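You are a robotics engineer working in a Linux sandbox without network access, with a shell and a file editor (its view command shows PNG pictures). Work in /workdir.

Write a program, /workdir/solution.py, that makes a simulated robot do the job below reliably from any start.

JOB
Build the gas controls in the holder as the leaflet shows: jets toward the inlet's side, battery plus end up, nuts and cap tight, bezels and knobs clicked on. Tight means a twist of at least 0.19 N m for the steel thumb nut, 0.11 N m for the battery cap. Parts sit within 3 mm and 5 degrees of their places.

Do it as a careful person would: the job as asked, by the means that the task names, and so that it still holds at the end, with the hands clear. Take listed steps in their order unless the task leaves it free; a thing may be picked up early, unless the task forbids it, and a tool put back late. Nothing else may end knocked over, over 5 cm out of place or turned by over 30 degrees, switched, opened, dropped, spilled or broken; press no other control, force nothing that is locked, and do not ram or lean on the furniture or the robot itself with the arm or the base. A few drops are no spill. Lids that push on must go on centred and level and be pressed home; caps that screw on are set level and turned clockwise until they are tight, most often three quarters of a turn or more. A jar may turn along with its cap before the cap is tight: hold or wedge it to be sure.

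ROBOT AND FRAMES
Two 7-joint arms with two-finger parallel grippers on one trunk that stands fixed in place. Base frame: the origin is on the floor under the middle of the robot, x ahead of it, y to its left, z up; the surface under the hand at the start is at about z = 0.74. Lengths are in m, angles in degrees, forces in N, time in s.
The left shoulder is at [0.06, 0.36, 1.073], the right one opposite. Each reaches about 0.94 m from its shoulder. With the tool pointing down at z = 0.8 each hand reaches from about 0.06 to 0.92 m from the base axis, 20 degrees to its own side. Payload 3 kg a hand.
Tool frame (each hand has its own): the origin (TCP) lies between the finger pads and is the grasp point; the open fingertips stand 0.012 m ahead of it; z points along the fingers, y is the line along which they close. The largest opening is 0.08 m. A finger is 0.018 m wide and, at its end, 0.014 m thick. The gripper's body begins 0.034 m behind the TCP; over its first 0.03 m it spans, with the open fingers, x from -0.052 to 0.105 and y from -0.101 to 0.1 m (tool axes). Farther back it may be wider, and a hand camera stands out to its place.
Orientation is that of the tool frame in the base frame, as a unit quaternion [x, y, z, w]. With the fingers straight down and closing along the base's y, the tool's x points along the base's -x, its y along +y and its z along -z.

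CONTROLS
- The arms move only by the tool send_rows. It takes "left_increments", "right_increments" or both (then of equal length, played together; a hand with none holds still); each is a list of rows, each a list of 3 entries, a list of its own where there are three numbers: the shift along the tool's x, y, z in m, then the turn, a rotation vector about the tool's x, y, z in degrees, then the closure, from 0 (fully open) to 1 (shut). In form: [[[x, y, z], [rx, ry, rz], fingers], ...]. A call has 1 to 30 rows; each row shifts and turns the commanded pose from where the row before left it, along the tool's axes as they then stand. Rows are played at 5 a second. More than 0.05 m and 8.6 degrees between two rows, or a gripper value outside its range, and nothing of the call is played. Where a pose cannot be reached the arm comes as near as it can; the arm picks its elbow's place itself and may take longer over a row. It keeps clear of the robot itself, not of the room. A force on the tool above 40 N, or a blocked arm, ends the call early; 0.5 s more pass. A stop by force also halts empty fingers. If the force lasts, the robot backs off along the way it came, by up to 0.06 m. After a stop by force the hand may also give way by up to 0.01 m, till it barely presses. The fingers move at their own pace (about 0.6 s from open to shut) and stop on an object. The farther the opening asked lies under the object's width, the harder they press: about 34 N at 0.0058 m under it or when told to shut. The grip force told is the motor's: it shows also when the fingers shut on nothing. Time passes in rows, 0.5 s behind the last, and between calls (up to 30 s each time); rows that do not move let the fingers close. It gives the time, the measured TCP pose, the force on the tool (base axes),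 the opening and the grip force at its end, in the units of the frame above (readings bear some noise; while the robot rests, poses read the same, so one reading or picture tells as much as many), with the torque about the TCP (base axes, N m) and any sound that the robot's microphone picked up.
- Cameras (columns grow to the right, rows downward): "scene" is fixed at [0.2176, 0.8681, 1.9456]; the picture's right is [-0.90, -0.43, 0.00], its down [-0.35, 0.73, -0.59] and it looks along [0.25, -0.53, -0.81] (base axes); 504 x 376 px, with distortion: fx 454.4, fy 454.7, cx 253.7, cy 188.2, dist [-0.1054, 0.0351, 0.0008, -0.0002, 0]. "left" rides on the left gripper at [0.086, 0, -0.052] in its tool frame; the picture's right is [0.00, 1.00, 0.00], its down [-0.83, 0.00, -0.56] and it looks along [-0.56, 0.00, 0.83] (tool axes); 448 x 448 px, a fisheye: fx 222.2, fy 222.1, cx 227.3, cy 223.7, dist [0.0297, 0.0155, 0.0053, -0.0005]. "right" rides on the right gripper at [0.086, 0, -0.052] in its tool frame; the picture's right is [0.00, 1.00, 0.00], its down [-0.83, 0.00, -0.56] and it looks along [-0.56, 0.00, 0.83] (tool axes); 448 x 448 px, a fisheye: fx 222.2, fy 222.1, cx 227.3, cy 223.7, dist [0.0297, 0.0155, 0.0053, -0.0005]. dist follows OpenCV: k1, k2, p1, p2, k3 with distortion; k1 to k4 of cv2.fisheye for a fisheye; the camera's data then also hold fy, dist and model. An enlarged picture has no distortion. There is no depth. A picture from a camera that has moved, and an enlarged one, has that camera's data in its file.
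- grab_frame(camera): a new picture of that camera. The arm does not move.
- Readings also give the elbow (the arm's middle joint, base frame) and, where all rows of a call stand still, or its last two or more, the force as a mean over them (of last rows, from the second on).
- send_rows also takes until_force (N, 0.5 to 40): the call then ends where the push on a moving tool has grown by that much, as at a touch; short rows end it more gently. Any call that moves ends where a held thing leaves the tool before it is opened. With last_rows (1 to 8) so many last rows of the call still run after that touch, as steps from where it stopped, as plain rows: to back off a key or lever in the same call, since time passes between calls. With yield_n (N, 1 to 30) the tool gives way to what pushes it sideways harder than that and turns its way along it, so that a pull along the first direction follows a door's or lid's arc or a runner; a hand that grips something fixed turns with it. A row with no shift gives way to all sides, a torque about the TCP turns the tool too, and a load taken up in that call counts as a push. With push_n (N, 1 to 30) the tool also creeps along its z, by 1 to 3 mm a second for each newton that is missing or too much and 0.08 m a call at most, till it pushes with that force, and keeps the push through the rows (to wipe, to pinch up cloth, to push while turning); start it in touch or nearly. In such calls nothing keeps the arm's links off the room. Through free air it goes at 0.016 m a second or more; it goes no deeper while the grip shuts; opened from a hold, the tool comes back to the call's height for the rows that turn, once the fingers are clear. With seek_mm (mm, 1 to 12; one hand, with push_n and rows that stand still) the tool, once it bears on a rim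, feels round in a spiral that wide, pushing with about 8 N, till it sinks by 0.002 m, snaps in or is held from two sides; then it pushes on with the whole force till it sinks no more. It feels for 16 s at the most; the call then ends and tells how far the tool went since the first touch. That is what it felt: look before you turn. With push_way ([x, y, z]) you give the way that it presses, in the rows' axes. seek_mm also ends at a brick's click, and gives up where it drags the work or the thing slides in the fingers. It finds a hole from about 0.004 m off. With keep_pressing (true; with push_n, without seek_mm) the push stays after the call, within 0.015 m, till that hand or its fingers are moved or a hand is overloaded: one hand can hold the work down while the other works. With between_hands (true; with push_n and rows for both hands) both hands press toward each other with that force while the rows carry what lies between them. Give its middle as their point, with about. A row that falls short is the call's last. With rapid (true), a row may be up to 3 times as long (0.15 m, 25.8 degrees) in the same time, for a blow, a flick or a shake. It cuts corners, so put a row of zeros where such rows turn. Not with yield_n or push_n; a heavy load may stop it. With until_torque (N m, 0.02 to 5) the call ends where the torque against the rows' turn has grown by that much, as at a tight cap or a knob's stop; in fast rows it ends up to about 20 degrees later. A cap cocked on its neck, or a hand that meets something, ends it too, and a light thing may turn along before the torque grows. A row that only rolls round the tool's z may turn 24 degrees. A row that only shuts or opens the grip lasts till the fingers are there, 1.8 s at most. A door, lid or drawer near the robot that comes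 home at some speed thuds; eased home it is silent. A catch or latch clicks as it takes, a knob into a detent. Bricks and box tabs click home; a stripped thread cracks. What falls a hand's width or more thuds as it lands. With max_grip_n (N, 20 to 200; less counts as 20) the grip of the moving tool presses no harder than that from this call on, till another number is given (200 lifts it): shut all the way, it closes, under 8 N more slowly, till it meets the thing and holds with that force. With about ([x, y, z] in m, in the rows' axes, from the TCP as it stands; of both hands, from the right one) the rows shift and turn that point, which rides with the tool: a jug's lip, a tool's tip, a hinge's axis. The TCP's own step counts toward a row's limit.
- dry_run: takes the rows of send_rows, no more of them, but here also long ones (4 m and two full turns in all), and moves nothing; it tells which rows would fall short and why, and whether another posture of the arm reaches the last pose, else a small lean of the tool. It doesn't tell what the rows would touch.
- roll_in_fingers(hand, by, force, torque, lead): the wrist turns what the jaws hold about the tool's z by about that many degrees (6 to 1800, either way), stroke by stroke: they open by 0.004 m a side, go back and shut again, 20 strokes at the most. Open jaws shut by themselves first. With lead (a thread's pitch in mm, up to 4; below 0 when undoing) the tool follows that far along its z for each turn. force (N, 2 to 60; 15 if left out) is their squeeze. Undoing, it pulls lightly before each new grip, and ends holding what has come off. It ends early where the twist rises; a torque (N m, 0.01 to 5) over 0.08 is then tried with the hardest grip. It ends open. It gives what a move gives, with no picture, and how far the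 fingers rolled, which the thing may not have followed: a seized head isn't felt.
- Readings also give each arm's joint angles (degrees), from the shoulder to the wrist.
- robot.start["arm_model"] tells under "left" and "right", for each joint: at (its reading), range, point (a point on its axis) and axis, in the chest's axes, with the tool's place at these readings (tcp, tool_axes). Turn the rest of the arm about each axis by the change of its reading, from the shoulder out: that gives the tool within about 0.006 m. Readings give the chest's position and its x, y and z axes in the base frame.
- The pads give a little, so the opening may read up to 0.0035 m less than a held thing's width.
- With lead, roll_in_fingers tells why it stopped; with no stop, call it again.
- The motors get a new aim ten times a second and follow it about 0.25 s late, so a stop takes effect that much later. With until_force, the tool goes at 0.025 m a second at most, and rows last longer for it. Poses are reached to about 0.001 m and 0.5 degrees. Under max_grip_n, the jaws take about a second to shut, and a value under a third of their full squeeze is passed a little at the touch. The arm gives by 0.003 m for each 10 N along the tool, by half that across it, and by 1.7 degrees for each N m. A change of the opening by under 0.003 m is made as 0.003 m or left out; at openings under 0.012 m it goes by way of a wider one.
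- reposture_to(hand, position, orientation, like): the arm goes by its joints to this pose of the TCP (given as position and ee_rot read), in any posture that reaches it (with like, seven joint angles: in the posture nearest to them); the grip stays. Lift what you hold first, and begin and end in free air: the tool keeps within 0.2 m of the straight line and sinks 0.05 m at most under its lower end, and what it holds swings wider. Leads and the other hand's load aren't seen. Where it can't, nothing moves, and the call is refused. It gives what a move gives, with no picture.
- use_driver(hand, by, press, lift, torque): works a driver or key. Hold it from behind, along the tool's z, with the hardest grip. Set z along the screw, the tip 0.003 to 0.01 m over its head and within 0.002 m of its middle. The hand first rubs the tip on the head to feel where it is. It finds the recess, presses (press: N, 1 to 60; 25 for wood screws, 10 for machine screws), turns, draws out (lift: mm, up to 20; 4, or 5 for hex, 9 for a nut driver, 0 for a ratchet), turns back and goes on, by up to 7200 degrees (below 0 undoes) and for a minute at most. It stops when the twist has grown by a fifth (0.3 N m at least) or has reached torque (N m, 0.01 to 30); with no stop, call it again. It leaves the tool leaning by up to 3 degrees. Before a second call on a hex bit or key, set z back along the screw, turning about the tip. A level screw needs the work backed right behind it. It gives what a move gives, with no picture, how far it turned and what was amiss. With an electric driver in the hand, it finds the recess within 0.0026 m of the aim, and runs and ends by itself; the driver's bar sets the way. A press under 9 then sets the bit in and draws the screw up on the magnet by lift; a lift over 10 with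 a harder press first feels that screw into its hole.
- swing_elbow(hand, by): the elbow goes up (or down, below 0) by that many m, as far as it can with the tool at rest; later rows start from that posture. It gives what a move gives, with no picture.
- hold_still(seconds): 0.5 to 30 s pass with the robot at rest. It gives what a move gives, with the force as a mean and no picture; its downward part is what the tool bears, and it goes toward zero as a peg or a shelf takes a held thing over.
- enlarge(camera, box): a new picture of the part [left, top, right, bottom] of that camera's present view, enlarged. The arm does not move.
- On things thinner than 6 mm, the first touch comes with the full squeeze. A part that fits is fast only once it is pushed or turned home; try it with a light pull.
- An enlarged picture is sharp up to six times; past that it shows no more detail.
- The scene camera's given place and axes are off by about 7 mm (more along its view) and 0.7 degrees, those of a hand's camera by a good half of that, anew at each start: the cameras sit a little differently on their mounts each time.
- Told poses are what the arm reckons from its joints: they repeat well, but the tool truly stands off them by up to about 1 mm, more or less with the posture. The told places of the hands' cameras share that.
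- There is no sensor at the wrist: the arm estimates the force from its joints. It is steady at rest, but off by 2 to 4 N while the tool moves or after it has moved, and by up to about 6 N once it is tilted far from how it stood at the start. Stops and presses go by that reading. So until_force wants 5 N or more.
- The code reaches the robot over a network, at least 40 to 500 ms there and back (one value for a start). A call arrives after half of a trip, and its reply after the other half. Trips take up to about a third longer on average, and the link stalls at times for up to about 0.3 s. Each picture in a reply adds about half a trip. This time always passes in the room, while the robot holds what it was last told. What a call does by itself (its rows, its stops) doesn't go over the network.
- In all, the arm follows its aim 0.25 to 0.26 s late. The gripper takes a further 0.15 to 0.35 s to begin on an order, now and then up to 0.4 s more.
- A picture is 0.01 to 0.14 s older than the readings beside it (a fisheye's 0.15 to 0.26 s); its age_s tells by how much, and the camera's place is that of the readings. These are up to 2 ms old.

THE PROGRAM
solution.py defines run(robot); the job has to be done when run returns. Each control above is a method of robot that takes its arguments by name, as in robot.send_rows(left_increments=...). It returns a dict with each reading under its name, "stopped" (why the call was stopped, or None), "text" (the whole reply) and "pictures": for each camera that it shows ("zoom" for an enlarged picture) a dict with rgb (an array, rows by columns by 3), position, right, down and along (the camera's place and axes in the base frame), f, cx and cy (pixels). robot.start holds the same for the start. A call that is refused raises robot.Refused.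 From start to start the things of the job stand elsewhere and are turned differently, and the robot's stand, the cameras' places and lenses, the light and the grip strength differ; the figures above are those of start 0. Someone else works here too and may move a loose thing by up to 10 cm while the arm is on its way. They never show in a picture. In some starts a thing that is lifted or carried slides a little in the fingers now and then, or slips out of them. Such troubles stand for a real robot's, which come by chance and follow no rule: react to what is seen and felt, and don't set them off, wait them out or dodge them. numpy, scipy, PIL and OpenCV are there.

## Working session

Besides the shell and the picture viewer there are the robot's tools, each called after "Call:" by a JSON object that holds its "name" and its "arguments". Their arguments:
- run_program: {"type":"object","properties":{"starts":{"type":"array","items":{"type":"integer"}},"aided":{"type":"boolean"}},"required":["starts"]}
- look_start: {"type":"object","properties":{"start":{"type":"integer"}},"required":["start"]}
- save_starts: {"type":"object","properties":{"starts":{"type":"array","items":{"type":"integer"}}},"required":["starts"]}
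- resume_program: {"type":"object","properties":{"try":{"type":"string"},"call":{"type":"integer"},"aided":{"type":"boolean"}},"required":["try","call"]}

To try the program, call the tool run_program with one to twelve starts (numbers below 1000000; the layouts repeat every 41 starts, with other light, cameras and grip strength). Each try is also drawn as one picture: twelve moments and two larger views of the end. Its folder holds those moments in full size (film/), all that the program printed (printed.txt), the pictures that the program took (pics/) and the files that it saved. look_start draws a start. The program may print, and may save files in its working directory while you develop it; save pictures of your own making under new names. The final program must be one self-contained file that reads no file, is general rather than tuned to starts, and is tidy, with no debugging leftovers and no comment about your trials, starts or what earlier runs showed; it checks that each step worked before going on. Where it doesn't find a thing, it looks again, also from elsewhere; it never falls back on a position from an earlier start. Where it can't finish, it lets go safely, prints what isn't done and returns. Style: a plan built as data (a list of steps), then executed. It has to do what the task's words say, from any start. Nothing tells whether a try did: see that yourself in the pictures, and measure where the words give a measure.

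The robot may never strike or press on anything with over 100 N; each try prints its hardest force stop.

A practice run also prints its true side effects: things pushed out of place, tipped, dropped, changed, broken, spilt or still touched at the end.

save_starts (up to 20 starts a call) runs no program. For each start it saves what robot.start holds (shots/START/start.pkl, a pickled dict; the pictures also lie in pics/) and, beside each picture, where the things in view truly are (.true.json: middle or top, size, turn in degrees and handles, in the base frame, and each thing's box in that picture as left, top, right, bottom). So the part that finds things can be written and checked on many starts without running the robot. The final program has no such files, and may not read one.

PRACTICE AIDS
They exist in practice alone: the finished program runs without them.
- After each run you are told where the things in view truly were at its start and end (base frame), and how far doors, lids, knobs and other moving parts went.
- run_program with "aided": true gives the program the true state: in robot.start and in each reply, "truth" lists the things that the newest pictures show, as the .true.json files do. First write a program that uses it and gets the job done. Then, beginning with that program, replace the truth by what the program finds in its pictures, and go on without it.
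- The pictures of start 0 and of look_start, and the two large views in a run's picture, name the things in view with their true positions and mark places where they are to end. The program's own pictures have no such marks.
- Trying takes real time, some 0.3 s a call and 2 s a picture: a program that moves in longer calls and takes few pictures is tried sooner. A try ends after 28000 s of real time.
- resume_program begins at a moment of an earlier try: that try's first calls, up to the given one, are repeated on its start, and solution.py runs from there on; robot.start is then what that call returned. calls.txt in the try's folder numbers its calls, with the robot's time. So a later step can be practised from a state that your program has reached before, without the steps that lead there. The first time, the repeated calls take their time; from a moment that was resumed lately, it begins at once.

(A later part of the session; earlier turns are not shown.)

Call:
{"name": "run_program", "arguments": {"starts": [4,7,16,17,18,19,21,22,23,25,26,28]}}

```text
start 4: the program ran to its end; ended at 539 s after 295 calls; force stops 0; side effects: none; picture: runs/031_start4/film.png
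truly, at the start (base frame, m): gas manifold middle [0.7, 0.182, 0.774], turned -88.0 degrees; control strip middle [0.791, 0.129, 0.762], turned -92.0 degrees; gas valve middle [0.617, 0.606, 0.779], turned -59.0 degrees; gas valve middle [0.595, 0.384, 0.793], turned 124.0 degrees; gas valve middle [0.741, 0.623, 0.779], turned -33.0 degrees; white spacer middle [0.731, 0.483, 0.772], turned -37.0 degrees; white spacer middle [0.821, 0.488, 0.758], turned 115.0 degrees; teal battery middle [0.65, -0.35, 0.765], turned -93.0 degrees; black bezel middle [0.59, -0.349, 0.747], turned -67.0 degrees; small silver knob middle [0.609, -0.085, 0.767], turned 176.0 degrees; black bezel middle [0.773, -0.155, 0.751], turned -47.0 degrees; small silver knob middle [0.588, 0.072, 0.765], turned -93.0 degrees; black bezel middle [0.759, -0.317, 0.756], turned 10.0 degrees; small silver knob middle [0.561, -0.183, 0.767], turned 15.0 degrees; steel thumb nut middle [0.528, 0.484, 0.747], turned 28.0 degrees; steel thumb nut middle [0.682, 0.614, 0.747], turned 176.0 degrees
truly, at the end (base frame, m): gas manifold middle [0.601, 0.136, 0.801], turned -90.0 degrees; control strip middle [0.791, 0.129, 0.762], turned -92.0 degrees; gas valve middle [0.602, 0.241, 0.812], turned -90.0 degrees; gas valve middle [0.601, 0.081, 0.812], turned -90.0 degrees; gas valve middle [0.602, 0.161, 0.812], turned -90.0 degrees; white spacer middle [0.586, 0.312, 0.801], turned 48.0 degrees; white spacer middle [0.821, 0.488, 0.758], turned 115.0 degrees; teal battery middle [0.65, -0.35, 0.765], turned -93.0 degrees; black bezel middle [0.59, -0.349, 0.747], turned -67.0 degrees; small silver knob middle [0.609, -0.085, 0.767], turned 176.0 degrees; black bezel middle [0.773, -0.155, 0.751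], turned -47.0 degrees; small silver knob middle [0.438, 0.113, 0.753], turned -91.0 degrees; black bezel middle [0.759, -0.317, 0.756], turned 10.0 degrees; small silver knob middle [0.561, -0.183, 0.767], turned 15.0 degrees; steel thumb nut middle [0.528, 0.484, 0.747], turned 28.0 degrees; steel thumb nut middle [0.682, 0.614, 0.747], turned 176.0 degrees
Traceback (most recent call last):
  File "solution.py", line 1434, in plan_route
    raise Blocked(f"no clear way for the {arm.hand} hand")
<run_path>.Blocked: no clear way for the left hand

During handling of the above exception, another exception occurred:

Traceback (most recent call last):
  File "solution.py", line 2222, in g
    if len(DEV['troubles']) - DEV['base'] >= 4: raise SystemError('too many troubles')
                                                ^^^^^^^^^^^^^^^^^^^^^^^^^^^^^^^^^^^^^^
SystemError: too many troubles
built 5 real 919 295 spacer 1: no clear way for the left hand; 295 spacer 2: no clear way for the left hand; 295 spacer 2: no clear way for the left hand; 295 spacer 2: no clear way for the left hand; 295 spacer 2: no clear way for the left hand

start 7: the program ran to its end; ended at 1989 s after 815 calls; force stops 0; side effects: none; picture: runs/031_start7/film.png
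truly, at the start (base frame, m): gas manifold middle [0.628, 0.174, 0.774], turned -86.0 degrees; control strip middle [0.724, 0.137, 0.762], turned -90.0 degrees; gas valve middle [0.577, 0.642, 0.752], turned -123.0 degrees; gas valve middle [0.727, 0.605, 0.779], turned -97.0 degrees; gas valve middle [0.743, 0.353, 0.771], turned -132.0 degrees; white spacer middle [0.53, 0.208, 0.77], turned -173.0 degrees; white spacer middle [0.57, 0.655, 0.758], turned -133.0 degrees; teal battery middle [0.794, -0.131, 0.765], turned -1.0 degrees; black bezel middle [0.559, -0.072, 0.761], turned 44.0 degrees; small silver knob middle [0.701, -0.089, 0.767], turned 124.0 degrees; black bezel middle [0.443, -0.135, 0.747], turned -69.0 degrees; small silver knob middle [0.626, -0.208, 0.767], turned 164.0 degrees; black bezel middle [0.522, 0.097, 0.759], turned -95.0 degrees; small silver knob middle [0.537, -0.254, 0.767], turned 39.0 degrees; steel thumb nut middle [0.488, 0.427, 0.747], turned -51.0 degrees; steel thumb nut middle [0.49, 0.363, 0.747], turned 146.0 degrees
truly, at the end (base frame, m): gas manifold middle [0.551, 0.137, 0.801], turned -90.0 degrees; control strip middle [0.538, 0.136, 0.827], turned -90.0 degrees; gas valve middle [0.551, 0.081, 0.812], turned -90.0 degrees; gas valve middle [0.551, 0.242, 0.812], turned -90.0 degrees; gas valve middle [0.551, 0.162, 0.812], turned -90.0 degrees; white spacer middle [0.539, -0.023, 0.805], turned -171.0 degrees; white spacer middle [0.539, 0.297, 0.805], turned 107.0 degrees; teal battery middle [0.538, 0.022, 0.835], turned 76.0 degrees; black bezel middle [0.539, 0.241, 0.828], turned 75.0 degrees; small silver knob middle [0.539, 0.162, 0.85], turned -90.0 degrees; black bezel middle [0.538, 0.081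, 0.828], turned -8.0 degrees; small silver knob middle [0.539, 0.242, 0.85], turned -91.0 degrees; black bezel middle [0.538, 0.161, 0.828], turned -48.0 degrees; small silver knob middle [0.539, 0.081, 0.85], turned -89.0 degrees; steel thumb nut middle [0.539, 0.297, 0.833], turned 179.0 degrees; steel thumb nut middle [0.539, -0.023, 0.833], turned -40.0 degrees
built 17 real 2919 534 nut 2: it slipped out of the left hand

start 16: the program ran to its end; ended at 2195 s after 851 calls; force stops 0; side effects: none; picture: runs/031_start16/film.png
truly, at the start (base frame, m): gas manifold middle [0.751, 0.073, 0.774], turned -89.0 degrees; control strip middle [0.836, 0.063, 0.762], turned -89.0 degrees; gas valve middle [0.649, 0.386, 0.793], turned 17.0 degrees; gas valve middle [0.665, 0.168, 0.791], turned -117.0 degrees; gas valve middle [0.877, 0.442, 0.752], turned -158.0 degrees; white spacer middle [0.784, 0.298, 0.758], turned 56.0 degrees; white spacer middle [0.818, 0.571, 0.758], turned -41.0 degrees; teal battery middle [0.835, -0.173, 0.765], turned 13.0 degrees; black bezel middle [0.536, 0.005, 0.747], turned -34.0 degrees; small silver knob middle [0.854, -0.297, 0.759], turned -89.0 degrees; black bezel middle [0.77, -0.164, 0.761], turned 165.0 degrees; small silver knob middle [0.626, 0.031, 0.765], turned -148.0 degrees; black bezel middle [0.545, -0.319, 0.747], turned 98.0 degrees; small silver knob middle [0.899, -0.187, 0.753], turned -101.0 degrees; steel thumb nut middle [0.669, 0.555, 0.747], turned 127.0 degrees; steel thumb nut middle [0.554, 0.412, 0.747], turned -106.0 degrees
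truly, at the end (base frame, m): gas manifold middle [0.651, 0.087, 0.801], turned -90.0 degrees; control strip middle [0.638, 0.087, 0.827], turned -90.0 degrees; gas valve middle [0.651, 0.111, 0.812], turned -90.0 degrees; gas valve middle [0.651, 0.192, 0.812], turned -90.0 degrees; gas valve middle [0.652, 0.031, 0.812], turned -90.0 degrees; white spacer middle [0.639, -0.073, 0.805], turned -37.0 degrees; white spacer middle [0.639, 0.247, 0.805], turned 1.0 degrees; teal battery middle [0.639, -0.028, 0.835], turned 88.0 degrees; black bezel middle [0.638, 0.192, 0.828], turned 41.0 degrees; small silver knob middle [0.64, 0.032, 0.85], turned -91.0 degrees; black bezel middle [0.638, 0.112, 0.828], turned -119.0 degrees; small silver knob middle [0.639, 0.192, 0.85], turned -90.0 degrees; black bezel middle [0.638, 0.032, 0.828], turned -132.0 degrees; small silver knob middle [0.639, 0.111, 0.85], turned -91.0 degrees; steel thumb nut middle [0.639, -0.073, 0.833], turned -3.0 degrees; steel thumb nut middle [0.639, 0.247, 0.833], turned 141.0 degrees
built 17 real 2951 274 valve 3: the right hand did not get there (out of reach); 279 valve 3: the right hand did not get there (out of reach); 647 bezel 3: it slipped out of the right hand

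start 17: the program ran to its end; ended at 1943 s after 770 calls; force stops 0; side effects: none; picture: runs/031_start17/film.png
truly, at the start (base frame, m): gas manifold middle [0.717, -0.077, 0.774], turned -89.0 degrees; control strip middle [0.852, -0.037, 0.762], turned -89.0 degrees; gas valve middle [0.848, 0.281, 0.779], turned -94.0 degrees; gas valve middle [0.641, 0.006, 0.791], turned -109.0 degrees; gas valve middle [0.551, 0.199, 0.779], turned 45.0 degrees; white spacer middle [0.835, 0.182, 0.758], turned 43.0 degrees; white spacer middle [0.575, 0.046, 0.758], turned -12.0 degrees; teal battery middle [0.876, -0.272, 0.765], turned 118.0 degrees; black bezel middle [0.584, -0.314, 0.751], turned -109.0 degrees; small silver knob middle [0.724, -0.562, 0.753], turned -135.0 degrees; black bezel middle [0.823, -0.334, 0.751], turned -165.0 degrees; small silver knob middle [0.668, -0.397, 0.767], turned -134.0 degrees; black bezel middle [0.631, -0.572, 0.747], turned -106.0 degrees; small silver knob middle [0.584, -0.442, 0.761], turned 45.0 degrees; steel thumb nut middle [0.543, 0.089, 0.747], turned 33.0 degrees; steel thumb nut middle [0.545, -0.027, 0.747], turned -114.0 degrees
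truly, at the end (base frame, m): gas manifold middle [0.651, -0.064, 0.801], turned -90.0 degrees; control strip middle [0.639, -0.063, 0.827], turned -90.0 degrees; gas valve middle [0.652, 0.041, 0.812], turned -90.0 degrees; gas valve middle [0.652, -0.039, 0.812], turned -90.0 degrees; gas valve middle [0.652, -0.118, 0.812], turned -90.0 degrees; white spacer middle [0.639, 0.097, 0.805], turned 151.0 degrees; white spacer middle [0.639, -0.224, 0.805], turned -12.0 degrees; teal battery middle [0.639, -0.178, 0.835], turned 116.0 degrees; black bezel middle [0.639, -0.038, 0.828], turned -134.0 degrees; small silver knob middle [0.64, -0.039, 0.85], turned -91.0 degrees; black bezel middle [0.639, -0.118, 0.828], turned 166.0 degrees; small silver knob middle [0.64, 0.041, 0.85], turned -91.0 degrees; black bezel middle [0.639, 0.042, 0.828], turned -1.0 degrees; small silver knob middle [0.64, -0.118, 0.85], turned -90.0 degrees; steel thumb nut middle [0.639, 0.096, 0.833], turned -55.0 degrees; steel thumb nut middle [0.639, -0.224, 0.833], turned -56.0 degrees
built 17 real 2687 290 spacer 1: no clear way for the left hand; 735 knob 3: the knob is not where it was

start 18: the program ran to its end; ended at 2295 s after 818 calls; force stops 0; side effects: none; picture: runs/031_start18/film.png
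truly, at the start (base frame, m): gas manifold middle [0.423, 0.263, 0.774], turned 111.0 degrees; control strip middle [0.794, 0.134, 0.762], turned -88.0 degrees; gas valve middle [0.655, 0.611, 0.779], turned -75.0 degrees; gas valve middle [0.587, 0.107, 0.791], turned -118.0 degrees; gas valve middle [0.782, 0.581, 0.779], turned 129.0 degrees; white spacer middle [0.528, 0.518, 0.747], turned 89.0 degrees; white spacer middle [0.592, 0.265, 0.77], turned -11.0 degrees; teal battery middle [0.667, 0.214, 0.765], turned -132.0 degrees; black bezel middle [0.506, -0.174, 0.751], turned 35.0 degrees; small silver knob middle [0.689, -0.36, 0.76], turned 155.0 degrees; black bezel middle [0.84, -0.155, 0.747], turned -123.0 degrees; small silver knob middle [0.653, 0.042, 0.753], turned 24.0 degrees; black bezel middle [0.578, -0.358, 0.761], turned 103.0 degrees; small silver knob middle [0.736, -0.275, 0.767], turned -22.0 degrees; steel thumb nut middle [0.711, 0.501, 0.761], turned -99.0 degrees; steel thumb nut middle [0.769, 0.44, 0.747], turned 104.0 degrees
truly, at the end (base frame, m): gas manifold middle [0.601, 0.137, 0.801], turned -90.0 degrees; control strip middle [0.588, 0.136, 0.827], turned -90.0 degrees; gas valve middle [0.602, 0.241, 0.812], turned -90.0 degrees; gas valve middle [0.601, 0.161, 0.812], turned -91.0 degrees; gas valve middle [0.602, 0.081, 0.812], turned -90.0 degrees; white spacer middle [0.589, -0.024, 0.805], turned -16.0 degrees; white spacer middle [0.59, 0.296, 0.805], turned 160.0 degrees; teal battery middle [0.589, 0.022, 0.835], turned 136.0 degrees; black bezel middle [0.588, 0.161, 0.828], turned 104.0 degrees; small silver knob middle [0.59, 0.081, 0.85], turned -91.0 degrees; black bezel middle [0.588, 0.081, 0.828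], turned -49.0 degrees; small silver knob middle [0.59, 0.241, 0.85], turned -89.0 degrees; black bezel middle [0.588, 0.241, 0.828], turned -166.0 degrees; small silver knob middle [0.589, 0.162, 0.85], turned -91.0 degrees; steel thumb nut middle [0.589, -0.023, 0.833], turned 97.0 degrees; steel thumb nut middle [0.589, 0.297, 0.833], turned -15.0 degrees
built 17 real 2955 381 spacer 2: the spacer has to be taken another way

start 19: the program ran to its end; ended at 1661 s after 654 calls; force stops 0; side effects: none; picture: runs/031_start19/film.png
truly, at the start (base frame, m): gas manifold middle [0.644, -0.076, 0.774], turned -95.0 degrees; control strip middle [0.741, -0.077, 0.762], turned -90.0 degrees; gas valve middle [0.485, 0.237, 0.766], turned -85.0 degrees; gas valve middle [0.467, 0.203, 0.766], turned -130.0 degrees; gas valve middle [0.581, 0.244, 0.793], turned -4.0 degrees; white spacer middle [0.644, 0.432, 0.758], turned 123.0 degrees; white spacer middle [0.619, 0.249, 0.772], turned 30.0 degrees; teal battery middle [0.463, -0.096, 0.765], turned -66.0 degrees; black bezel middle [0.751, -0.449, 0.747], turned 75.0 degrees; small silver knob middle [0.728, -0.365, 0.76], turned 53.0 degrees; black bezel middle [0.607, -0.563, 0.747], turned 43.0 degrees; small silver knob middle [0.606, -0.464, 0.767], turned 122.0 degrees; black bezel middle [0.699, -0.529, 0.751], turned 73.0 degrees; small silver knob middle [0.447, -0.228, 0.753], turned -56.0 degrees; steel thumb nut middle [0.687, 0.397, 0.747], turned 169.0 degrees; steel thumb nut middle [0.731, 0.258, 0.747], turned -66.0 degrees
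truly, at the end (base frame, m): gas manifold middle [0.551, -0.063, 0.801], turned -90.0 degrees; control strip middle [0.539, -0.064, 0.827], turned -90.0 degrees; gas valve middle [0.551, -0.038, 0.812], turned -90.0 degrees; gas valve middle [0.551, -0.118, 0.812], turned -90.0 degrees; gas valve middle [0.551, 0.042, 0.812], turned -90.0 degrees; white spacer middle [0.539, 0.096, 0.805], turned 32.0 degrees; white spacer middle [0.538, -0.223, 0.805], turned -55.0 degrees; teal battery middle [0.538, -0.178, 0.835], turned 23.0 degrees; black bezel middle [0.539, -0.039, 0.828], turned 168.0 degrees; small silver knob middle [0.728, -0.365, 0.76], turned 53.0 degrees; black bezel middle [0.539, 0.041, 0.828], turned 163.0 degrees; small silver knob middle [0.606, -0.464, 0.767], turned 122.0 degrees; black bezel middle [0.608, -0.253, 0.747], turned 147.0 degrees; small silver knob middle [0.447, -0.228, 0.753], turned -56.0 degrees; steel thumb nut middle [0.539, -0.223, 0.833], turned -16.0 degrees; steel thumb nut middle [0.539, 0.097, 0.833], turned 179.0 degrees
Traceback (most recent call last):
  File "solution.py", line 1924, in advance
    raise Trouble(f"no way to take a {step.kind.name} was found")
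<run_path>.Trouble: no way to take a bezel was found

During handling of the above exception, another exception occurred:

Traceback (most recent call last):
  File "solution.py", line 2222, in g
    if len(DEV['troubles']) - DEV['base'] >= 4: raise SystemError('too many troubles')
                                                ^^^^^^^^^^^^^^^^^^^^^^^^^^^^^^^^^^^^^^
SystemError: too many troubles
built 13 real 2436 191 valve 2: it slipped out of the right hand; 479 cap: the cap has to be taken another way; 516 cap: the cap is not where it was; 623 bezel 3: it slipped out of the right hand; 640 bezel 3: no way to take a bezel was found; 647 bezel 3: no way to take a bezel was found; 654 bezel 3: no way to take a bezel was found

start 21: the program ran to its end; ended at 2322 s after 864 calls; force stops 0; side effects: none; picture: runs/031_start21/film.png
truly, at the start (base frame, m): gas manifold middle [0.621, 0.113, 0.774], turned -96.0 degrees; control strip middle [0.732, 0.069, 0.762], turned -87.0 degrees; gas valve middle [0.459, 0.392, 0.779], turned -150.0 degrees; gas valve middle [0.448, 0.156, 0.752], turned -11.0 degrees; gas valve middle [0.75, 0.482, 0.779], turned 144.0 degrees; white spacer middle [0.716, 0.444, 0.747], turned 96.0 degrees; white spacer middle [0.722, 0.297, 0.758], turned 91.0 degrees; teal battery middle [0.622, -0.428, 0.765], turned -17.0 degrees; black bezel middle [0.473, 0.081, 0.747], turned 74.0 degrees; small silver knob middle [0.737, -0.185, 0.753], turned -123.0 degrees; black bezel middle [0.526, -0.001, 0.759], turned 114.0 degrees; small silver knob middle [0.468, -0.213, 0.753], turned 164.0 degrees; black bezel middle [0.486, -0.348, 0.754], turned -63.0 degrees; small silver knob middle [0.697, -0.359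, 0.767], turned -144.0 degrees; steel thumb nut middle [0.623, 0.376, 0.761], turned -77.0 degrees; steel thumb nut middle [0.437, 0.212, 0.747], turned 39.0 degrees
truly, at the end (base frame, m): gas manifold middle [0.551, 0.087, 0.801], turned -90.0 degrees; control strip middle [0.539, 0.087, 0.827], turned -90.0 degrees; gas valve middle [0.551, 0.192, 0.812], turned -90.0 degrees; gas valve middle [0.551, 0.031, 0.812], turned -90.0 degrees; gas valve middle [0.551, 0.112, 0.812], turned -90.0 degrees; white spacer middle [0.539, -0.073, 0.805], turned -82.0 degrees; white spacer middle [0.539, 0.247, 0.805], turned 1.0 degrees; teal battery middle [0.539, -0.027, 0.835], turned 73.0 degrees; black bezel middle [0.539, 0.032, 0.828], turned -1.0 degrees; small silver knob middle [0.539, 0.192, 0.85], turned -91.0 degrees; black bezel middle [0.539, 0.192, 0.828], turned 140.0 degrees; small silver knob middle [0.539, 0.031, 0.85], turned -91.0 degrees; black bezel middle [0.539, 0.112, 0.828], turned 34.0 degrees; small silver knob middle [0.539, 0.112, 0.85], turned -91.0 degrees; steel thumb nut middle [0.539, 0.247, 0.833], turned 171.0 degrees; steel thumb nut middle [0.539, -0.073, 0.833], turned 87.0 degrees
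built 17 real 2969 332 spacer 2: the spacer has to be taken another way; 361 spacer 2: the spacer has to be taken another way; 448 strip: the cap is not where it was; 459 strip: the cap is not where it was; 830 knob 3: the knob is not where it was

start 22: the program ran to its end; ended at 1963 s after 770 calls; force stops 1, the hardest at 41 N; side effects: none; picture: runs/031_start22/film.png
truly, at the start (base frame, m): gas manifold middle [0.65, -0.058, 0.774], turned -89.0 degrees; control strip middle [0.747, -0.048, 0.762], turned -93.0 degrees; gas valve middle [0.587, 0.447, 0.779], turned 0.0 degrees; gas valve middle [0.549, -0.031, 0.791], turned 150.0 degrees; gas valve middle [0.468, 0.081, 0.779], turned 117.0 degrees; white spacer middle [0.454, 0.356, 0.772], turned -137.0 degrees; white spacer middle [0.665, 0.421, 0.758], turned 168.0 degrees; teal battery middle [0.336, -0.084, 0.765], turned -135.0 degrees; black bezel middle [0.481, -0.293, 0.751], turned 115.0 degrees; small silver knob middle [0.512, -0.125, 0.765], turned 21.0 degrees; black bezel middle [0.578, -0.571, 0.747], turned -43.0 degrees; small silver knob middle [0.472, -0.45, 0.761], turned -133.0 degrees; black bezel middle [0.696, -0.29, 0.761], turned -64.0 degrees; small silver knob middle [0.621, -0.348, 0.767], turned -118.0 degrees; steel thumb nut middle [0.369, 0.208, 0.752], turned 118.0 degrees; steel thumb nut middle [0.55, 0.175, 0.75], turned -152.0 degrees
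truly, at the end (base frame, m): gas manifold middle [0.551, -0.064, 0.801], turned -90.0 degrees; control strip middle [0.54, -0.063, 0.827], turned -90.0 degrees; gas valve middle [0.551, -0.038, 0.812], turned -89.0 degrees; gas valve middle [0.551, 0.042, 0.812], turned -90.0 degrees; gas valve middle [0.551, -0.119, 0.812], turned -90.0 degrees; white spacer middle [0.54, 0.097, 0.805], turned 133.0 degrees; white spacer middle [0.539, -0.223, 0.805], turned 78.0 degrees; teal battery middle [0.539, -0.177, 0.835], turned -166.0 degrees; black bezel middle [0.54, -0.118, 0.828], turned 33.0 degrees; small silver knob middle [0.539, -0.038, 0.85], turned -89.0 degrees; black bezel middle [0.54, -0.038, 0.828], turned 66.0 degrees; small silver knob middle [0.539, -0.119, 0.85], turned -91.0 degrees; black bezel middle [0.54, 0.042, 0.828], turned -18.0 degrees; small silver knob middle [0.539, 0.042, 0.85], turned -91.0 degrees; steel thumb nut middle [0.539, -0.224, 0.833], turned 57.0 degrees; steel thumb nut middle [0.539, 0.096, 0.833], turned -169.0 degrees
built 17 real 2916

start 23: the program ran to its end; ended at 806 s after 357 calls; force stops 0; side effects: none; picture: runs/031_start23/film.png
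truly, at the start (base frame, m): gas manifold middle [0.632, -0.067, 0.774], turned -96.0 degrees; control strip middle [0.719, -0.045, 0.762], turned -91.0 degrees; gas valve middle [0.788, 0.319, 0.752], turned 0.0 degrees; gas valve middle [0.558, 0.36, 0.793], turned -74.0 degrees; gas valve middle [0.544, 0.274, 0.793], turned 69.0 degrees; white spacer middle [0.541, 0.064, 0.77], turned 155.0 degrees; white spacer middle [0.463, 0.299, 0.758], turned 128.0 degrees; teal battery middle [0.389, -0.555, 0.765], turned 127.0 degrees; black bezel middle [0.442, -0.305, 0.747], turned -8.0 degrees; small silver knob middle [0.68, -0.556, 0.753], turned 92.0 degrees; black bezel middle [0.678, -0.377, 0.761], turned -112.0 degrees; small silver knob middle [0.726, -0.285, 0.76], turned 56.0 degrees; black bezel middle [0.769, -0.445, 0.747], turned 157.0 degrees; small silver knob middle [0.541, -0.148, 0.765], turned -123.0 degrees; steel thumb nut middle [0.449, 0.231, 0.747], turned -78.0 degrees; steel thumb nut middle [0.472, -0.071, 0.747], turned -67.0 degrees
truly, at the end (base frame, m): gas manifold middle [0.551, -0.063, 0.801], turned -90.0 degrees; control strip middle [0.719, -0.045, 0.762], turned -91.0 degrees; gas valve middle [0.399, -0.004, 0.752], turned -54.0 degrees; gas valve middle [0.552, 0.042, 0.812], turned -90.0 degrees; gas valve middle [0.552, -0.038, 0.812], turned -91.0 degrees; white spacer middle [0.359, 0.128, 0.758], turned 133.0 degrees; white spacer middle [0.463, 0.299, 0.758], turned 128.0 degrees; teal battery middle [0.389, -0.555, 0.765], turned 127.0 degrees; black bezel middle [0.442, -0.305, 0.747], turned -8.0 degrees; small silver knob middle [0.68, -0.556, 0.753], turned 92.0 degrees; black bezel middle [0.678, -0.377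, 0.761], turned -112.0 degrees; small silver knob middle [0.726, -0.285, 0.76], turned 56.0 degrees; black bezel middle [0.769, -0.445, 0.747], turned 157.0 degrees; small silver knob middle [0.36, -0.147, 0.753], turned -135.0 degrees; steel thumb nut middle [0.449, 0.231, 0.747], turned -78.0 degrees; steel thumb nut middle [0.472, -0.071, 0.747], turned -67.0 degrees
Traceback (most recent call last):
  File "solution.py", line 1693, in take
    raise Trouble(f"the {thing.kind.name} has to be taken another way")
<run_path>.Trouble: the valve has to be taken another way

During handling of the above exception, another exception occurred:

Traceback (most recent call last):
  File "solution.py", line 2222, in g
    if len(DEV['troubles']) - DEV['base'] >= 4: raise SystemError('too many troubles')
                                                ^^^^^^^^^^^^^^^^^^^^^^^^^^^^^^^^^^^^^^
SystemError: too many troubles
built 3 real 1066 275 valve 3: the valve is not where it was; 302 valve 3: the valve has to be taken another way; 331 valve 3: the valve has to be taken another way; 357 valve 3: the valve has to be taken another way

start 25: the program ran to its end; ended at 1948 s after 817 calls; force stops 0; side effects: none; picture: runs/031_start25/film.png
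truly, at the start (base frame, m): gas manifold middle [0.79, -0.013, 0.774], turned -93.0 degrees; control strip middle [0.892, -0.017, 0.762], turned -94.0 degrees; gas valve middle [0.61, 0.14, 0.779], turned -146.0 degrees; gas valve middle [0.62, 0.006, 0.779], turned 111.0 degrees; gas valve middle [0.636, 0.223, 0.793], turned -117.0 degrees; white spacer middle [0.877, 0.328, 0.758], turned -95.0 degrees; white spacer middle [0.682, 0.038, 0.77], turned -129.0 degrees; teal battery middle [0.591, -0.07, 0.765], turned -23.0 degrees; black bezel middle [0.599, -0.177, 0.747], turned 42.0 degrees; small silver knob middle [0.752, -0.221, 0.762], turned 18.0 degrees; black bezel middle [0.875, -0.397, 0.751], turned -27.0 degrees; small silver knob middle [0.619, -0.413, 0.753], turned 103.0 degrees; black bezel middle [0.904, -0.303, 0.747], turned 97.0 degrees; small silver knob middle [0.622, -0.306, 0.753], turned 4.0 degrees; steel thumb nut middle [0.734, 0.487, 0.747], turned 174.0 degrees; steel thumb nut middle [0.579, 0.277, 0.752], turned -88.0 degrees
truly, at the end (base frame, m): gas manifold middle [0.701, -0.012, 0.801], turned -90.0 degrees; control strip middle [0.689, -0.012, 0.827], turned -90.0 degrees; gas valve middle [0.702, 0.013, 0.812], turned -90.0 degrees; gas valve middle [0.702, -0.067, 0.812], turned -90.0 degrees; gas valve middle [0.702, 0.093, 0.812], turned -90.0 degrees; white spacer middle [0.69, -0.172, 0.805], turned -83.0 degrees; white spacer middle [0.69, 0.148, 0.805], turned 164.0 degrees; teal battery middle [0.689, -0.126, 0.835], turned -100.0 degrees; black bezel middle [0.689, 0.093, 0.828], turned 116.0 degrees; small silver knob middle [0.69, -0.067, 0.85], turned -91.0 degrees; black bezel middle [0.689, -0.067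, 0.828], turned 135.0 degrees; small silver knob middle [0.69, 0.013, 0.85], turned -89.0 degrees; black bezel middle [0.689, 0.013, 0.828], turned 38.0 degrees; small silver knob middle [0.69, 0.093, 0.85], turned -91.0 degrees; steel thumb nut middle [0.689, 0.148, 0.833], turned 55.0 degrees; steel thumb nut middle [0.689, -0.172, 0.833], turned 37.0 degrees
built 17 real 2663 400 nut 1: it slipped out of the left hand

start 26: the program ran to its end; ended at 2025 s after 747 calls; force stops 0; side effects: none; picture: runs/031_start26/film.png
truly, at the start (base frame, m): gas manifold middle [0.691, -0.013, 0.774], turned -90.0 degrees; control strip middle [0.778, -0.015, 0.762], turned -93.0 degrees; gas valve middle [0.496, 0.282, 0.779], turned -11.0 degrees; gas valve middle [0.625, 0.479, 0.779], turned 124.0 degrees; gas valve middle [0.565, -0.068, 0.791], turned -172.0 degrees; white spacer middle [0.541, 0.35, 0.758], turned 95.0 degrees; white spacer middle [0.501, 0.362, 0.758], turned 49.0 degrees; teal battery middle [0.394, -0.215, 0.765], turned 57.0 degrees; black bezel middle [0.697, -0.249, 0.761], turned 74.0 degrees; small silver knob middle [0.623, -0.15, 0.765], turned -76.0 degrees; black bezel middle [0.784, -0.281, 0.747], turned 81.0 degrees; small silver knob middle [0.772, -0.445, 0.762], turned -105.0 degrees; black bezel middle [0.595, -0.513, 0.747], turned -120.0 degrees; small silver knob middle [0.698, -0.486, 0.753], turned 127.0 degrees; steel thumb nut middle [0.851, 0.305, 0.761], turned 81.0 degrees; steel thumb nut middle [0.555, 0.071, 0.759], turned -58.0 degrees
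truly, at the end (base frame, m): gas manifold middle [0.601, -0.013, 0.801], turned -90.0 degrees; control strip middle [0.589, -0.012, 0.827], turned -90.0 degrees; gas valve middle [0.602, 0.092, 0.812], turned -90.0 degrees; gas valve middle [0.601, -0.069, 0.812], turned -90.0 degrees; gas valve middle [0.602, 0.012, 0.812], turned -90.0 degrees; white spacer middle [0.589, 0.147, 0.805], turned -172.0 degrees; white spacer middle [0.588, -0.173, 0.805], turned -39.0 degrees; black bezel middle [0.589, 0.093, 0.828], turned 149.0 degrees; small silver knob middle [0.59, 0.092, 0.85], turned -91.0 degrees; black bezel middle [0.589, -0.067, 0.828], turned 168.0 degrees; small silver knob middle [0.589, -0.069, 0.85], turned -91.0 degrees; black bezel middle [0.589, 0.013, 0.828], turned -3.0 degrees; small silver knob middle [0.59, 0.012, 0.85], turned -90.0 degrees; steel thumb nut middle [0.589, -0.173, 0.833], turned -27.0 degrees; steel thumb nut middle [0.589, 0.147, 0.833], turned -42.0 degrees; battery cap middle [0.588, -0.126, 0.855], turned 132.0 degrees
built 17 real 2705

start 28: the program ran to its end; ended at 2334 s after 825 calls; force stops 0; side effects: none; picture: runs/031_start28/film.png
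truly, at the start (base frame, m): gas manifold middle [0.79, 0.075, 0.774], turned -93.0 degrees; control strip middle [0.885, 0.049, 0.762], turned -95.0 degrees; gas valve middle [0.613, 0.344, 0.779], turned 55.0 degrees; gas valve middle [0.613, 0.428, 0.779], turned -85.0 degrees; gas valve middle [0.831, 0.504, 0.779], turned -32.0 degrees; white spacer middle [0.663, 0.351, 0.772], turned -109.0 degrees; white spacer middle [0.862, 0.351, 0.758], turned 147.0 degrees; teal battery middle [0.944, -0.258, 0.765], turned 135.0 degrees; black bezel middle [0.701, 0.117, 0.759], turned 40.0 degrees; small silver knob middle [0.659, -0.449, 0.753], turned -17.0 degrees; black bezel middle [0.768, -0.458, 0.747], turned -151.0 degrees; small silver knob middle [0.875, -0.229, 0.761], turned -17.0 degrees; black bezel middle [0.786, -0.384, 0.761], turned -5.0 degrees; small silver knob middle [0.654, -0.316, 0.767], turned 151.0 degrees; steel thumb nut middle [0.639, 0.483, 0.752], turned -119.0 degrees; steel thumb nut middle [0.744, 0.537, 0.747], turned 43.0 degrees
truly, at the end (base frame, m): gas manifold middle [0.701, 0.036, 0.801], turned -90.0 degrees; control strip middle [0.689, 0.036, 0.827], turned -90.0 degrees; gas valve middle [0.701, -0.019, 0.812], turned -90.0 degrees; gas valve middle [0.701, 0.142, 0.812], turned -90.0 degrees; white spacer middle [0.69, 0.197, 0.805], turned -20.0 degrees; white spacer middle [0.69, -0.123, 0.805], turned 146.0 degrees; teal battery middle [0.689, -0.078, 0.835], turned -61.0 degrees; black bezel middle [0.689, 0.141, 0.828], turned -36.0 degrees; small silver knob middle [0.689, 0.062, 0.85], turned -90.0 degrees; black bezel middle [0.689, -0.019, 0.828], turned -15.0 degrees; small silver knob middle [0.689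, -0.019, 0.85], turned -91.0 degrees; black bezel middle [0.689, 0.061, 0.828], turned 82.0 degrees; small silver knob middle [0.689, 0.142, 0.85], turned -90.0 degrees; steel thumb nut middle [0.689, -0.124, 0.833], turned -177.0 degrees; steel thumb nut middle [0.689, 0.196, 0.833], turned -92.0 degrees; battery cap middle [0.689, -0.077, 0.855], turned -136.0 degrees
built 17 real 2986 423 nut 2: the nut has to be taken another way
```

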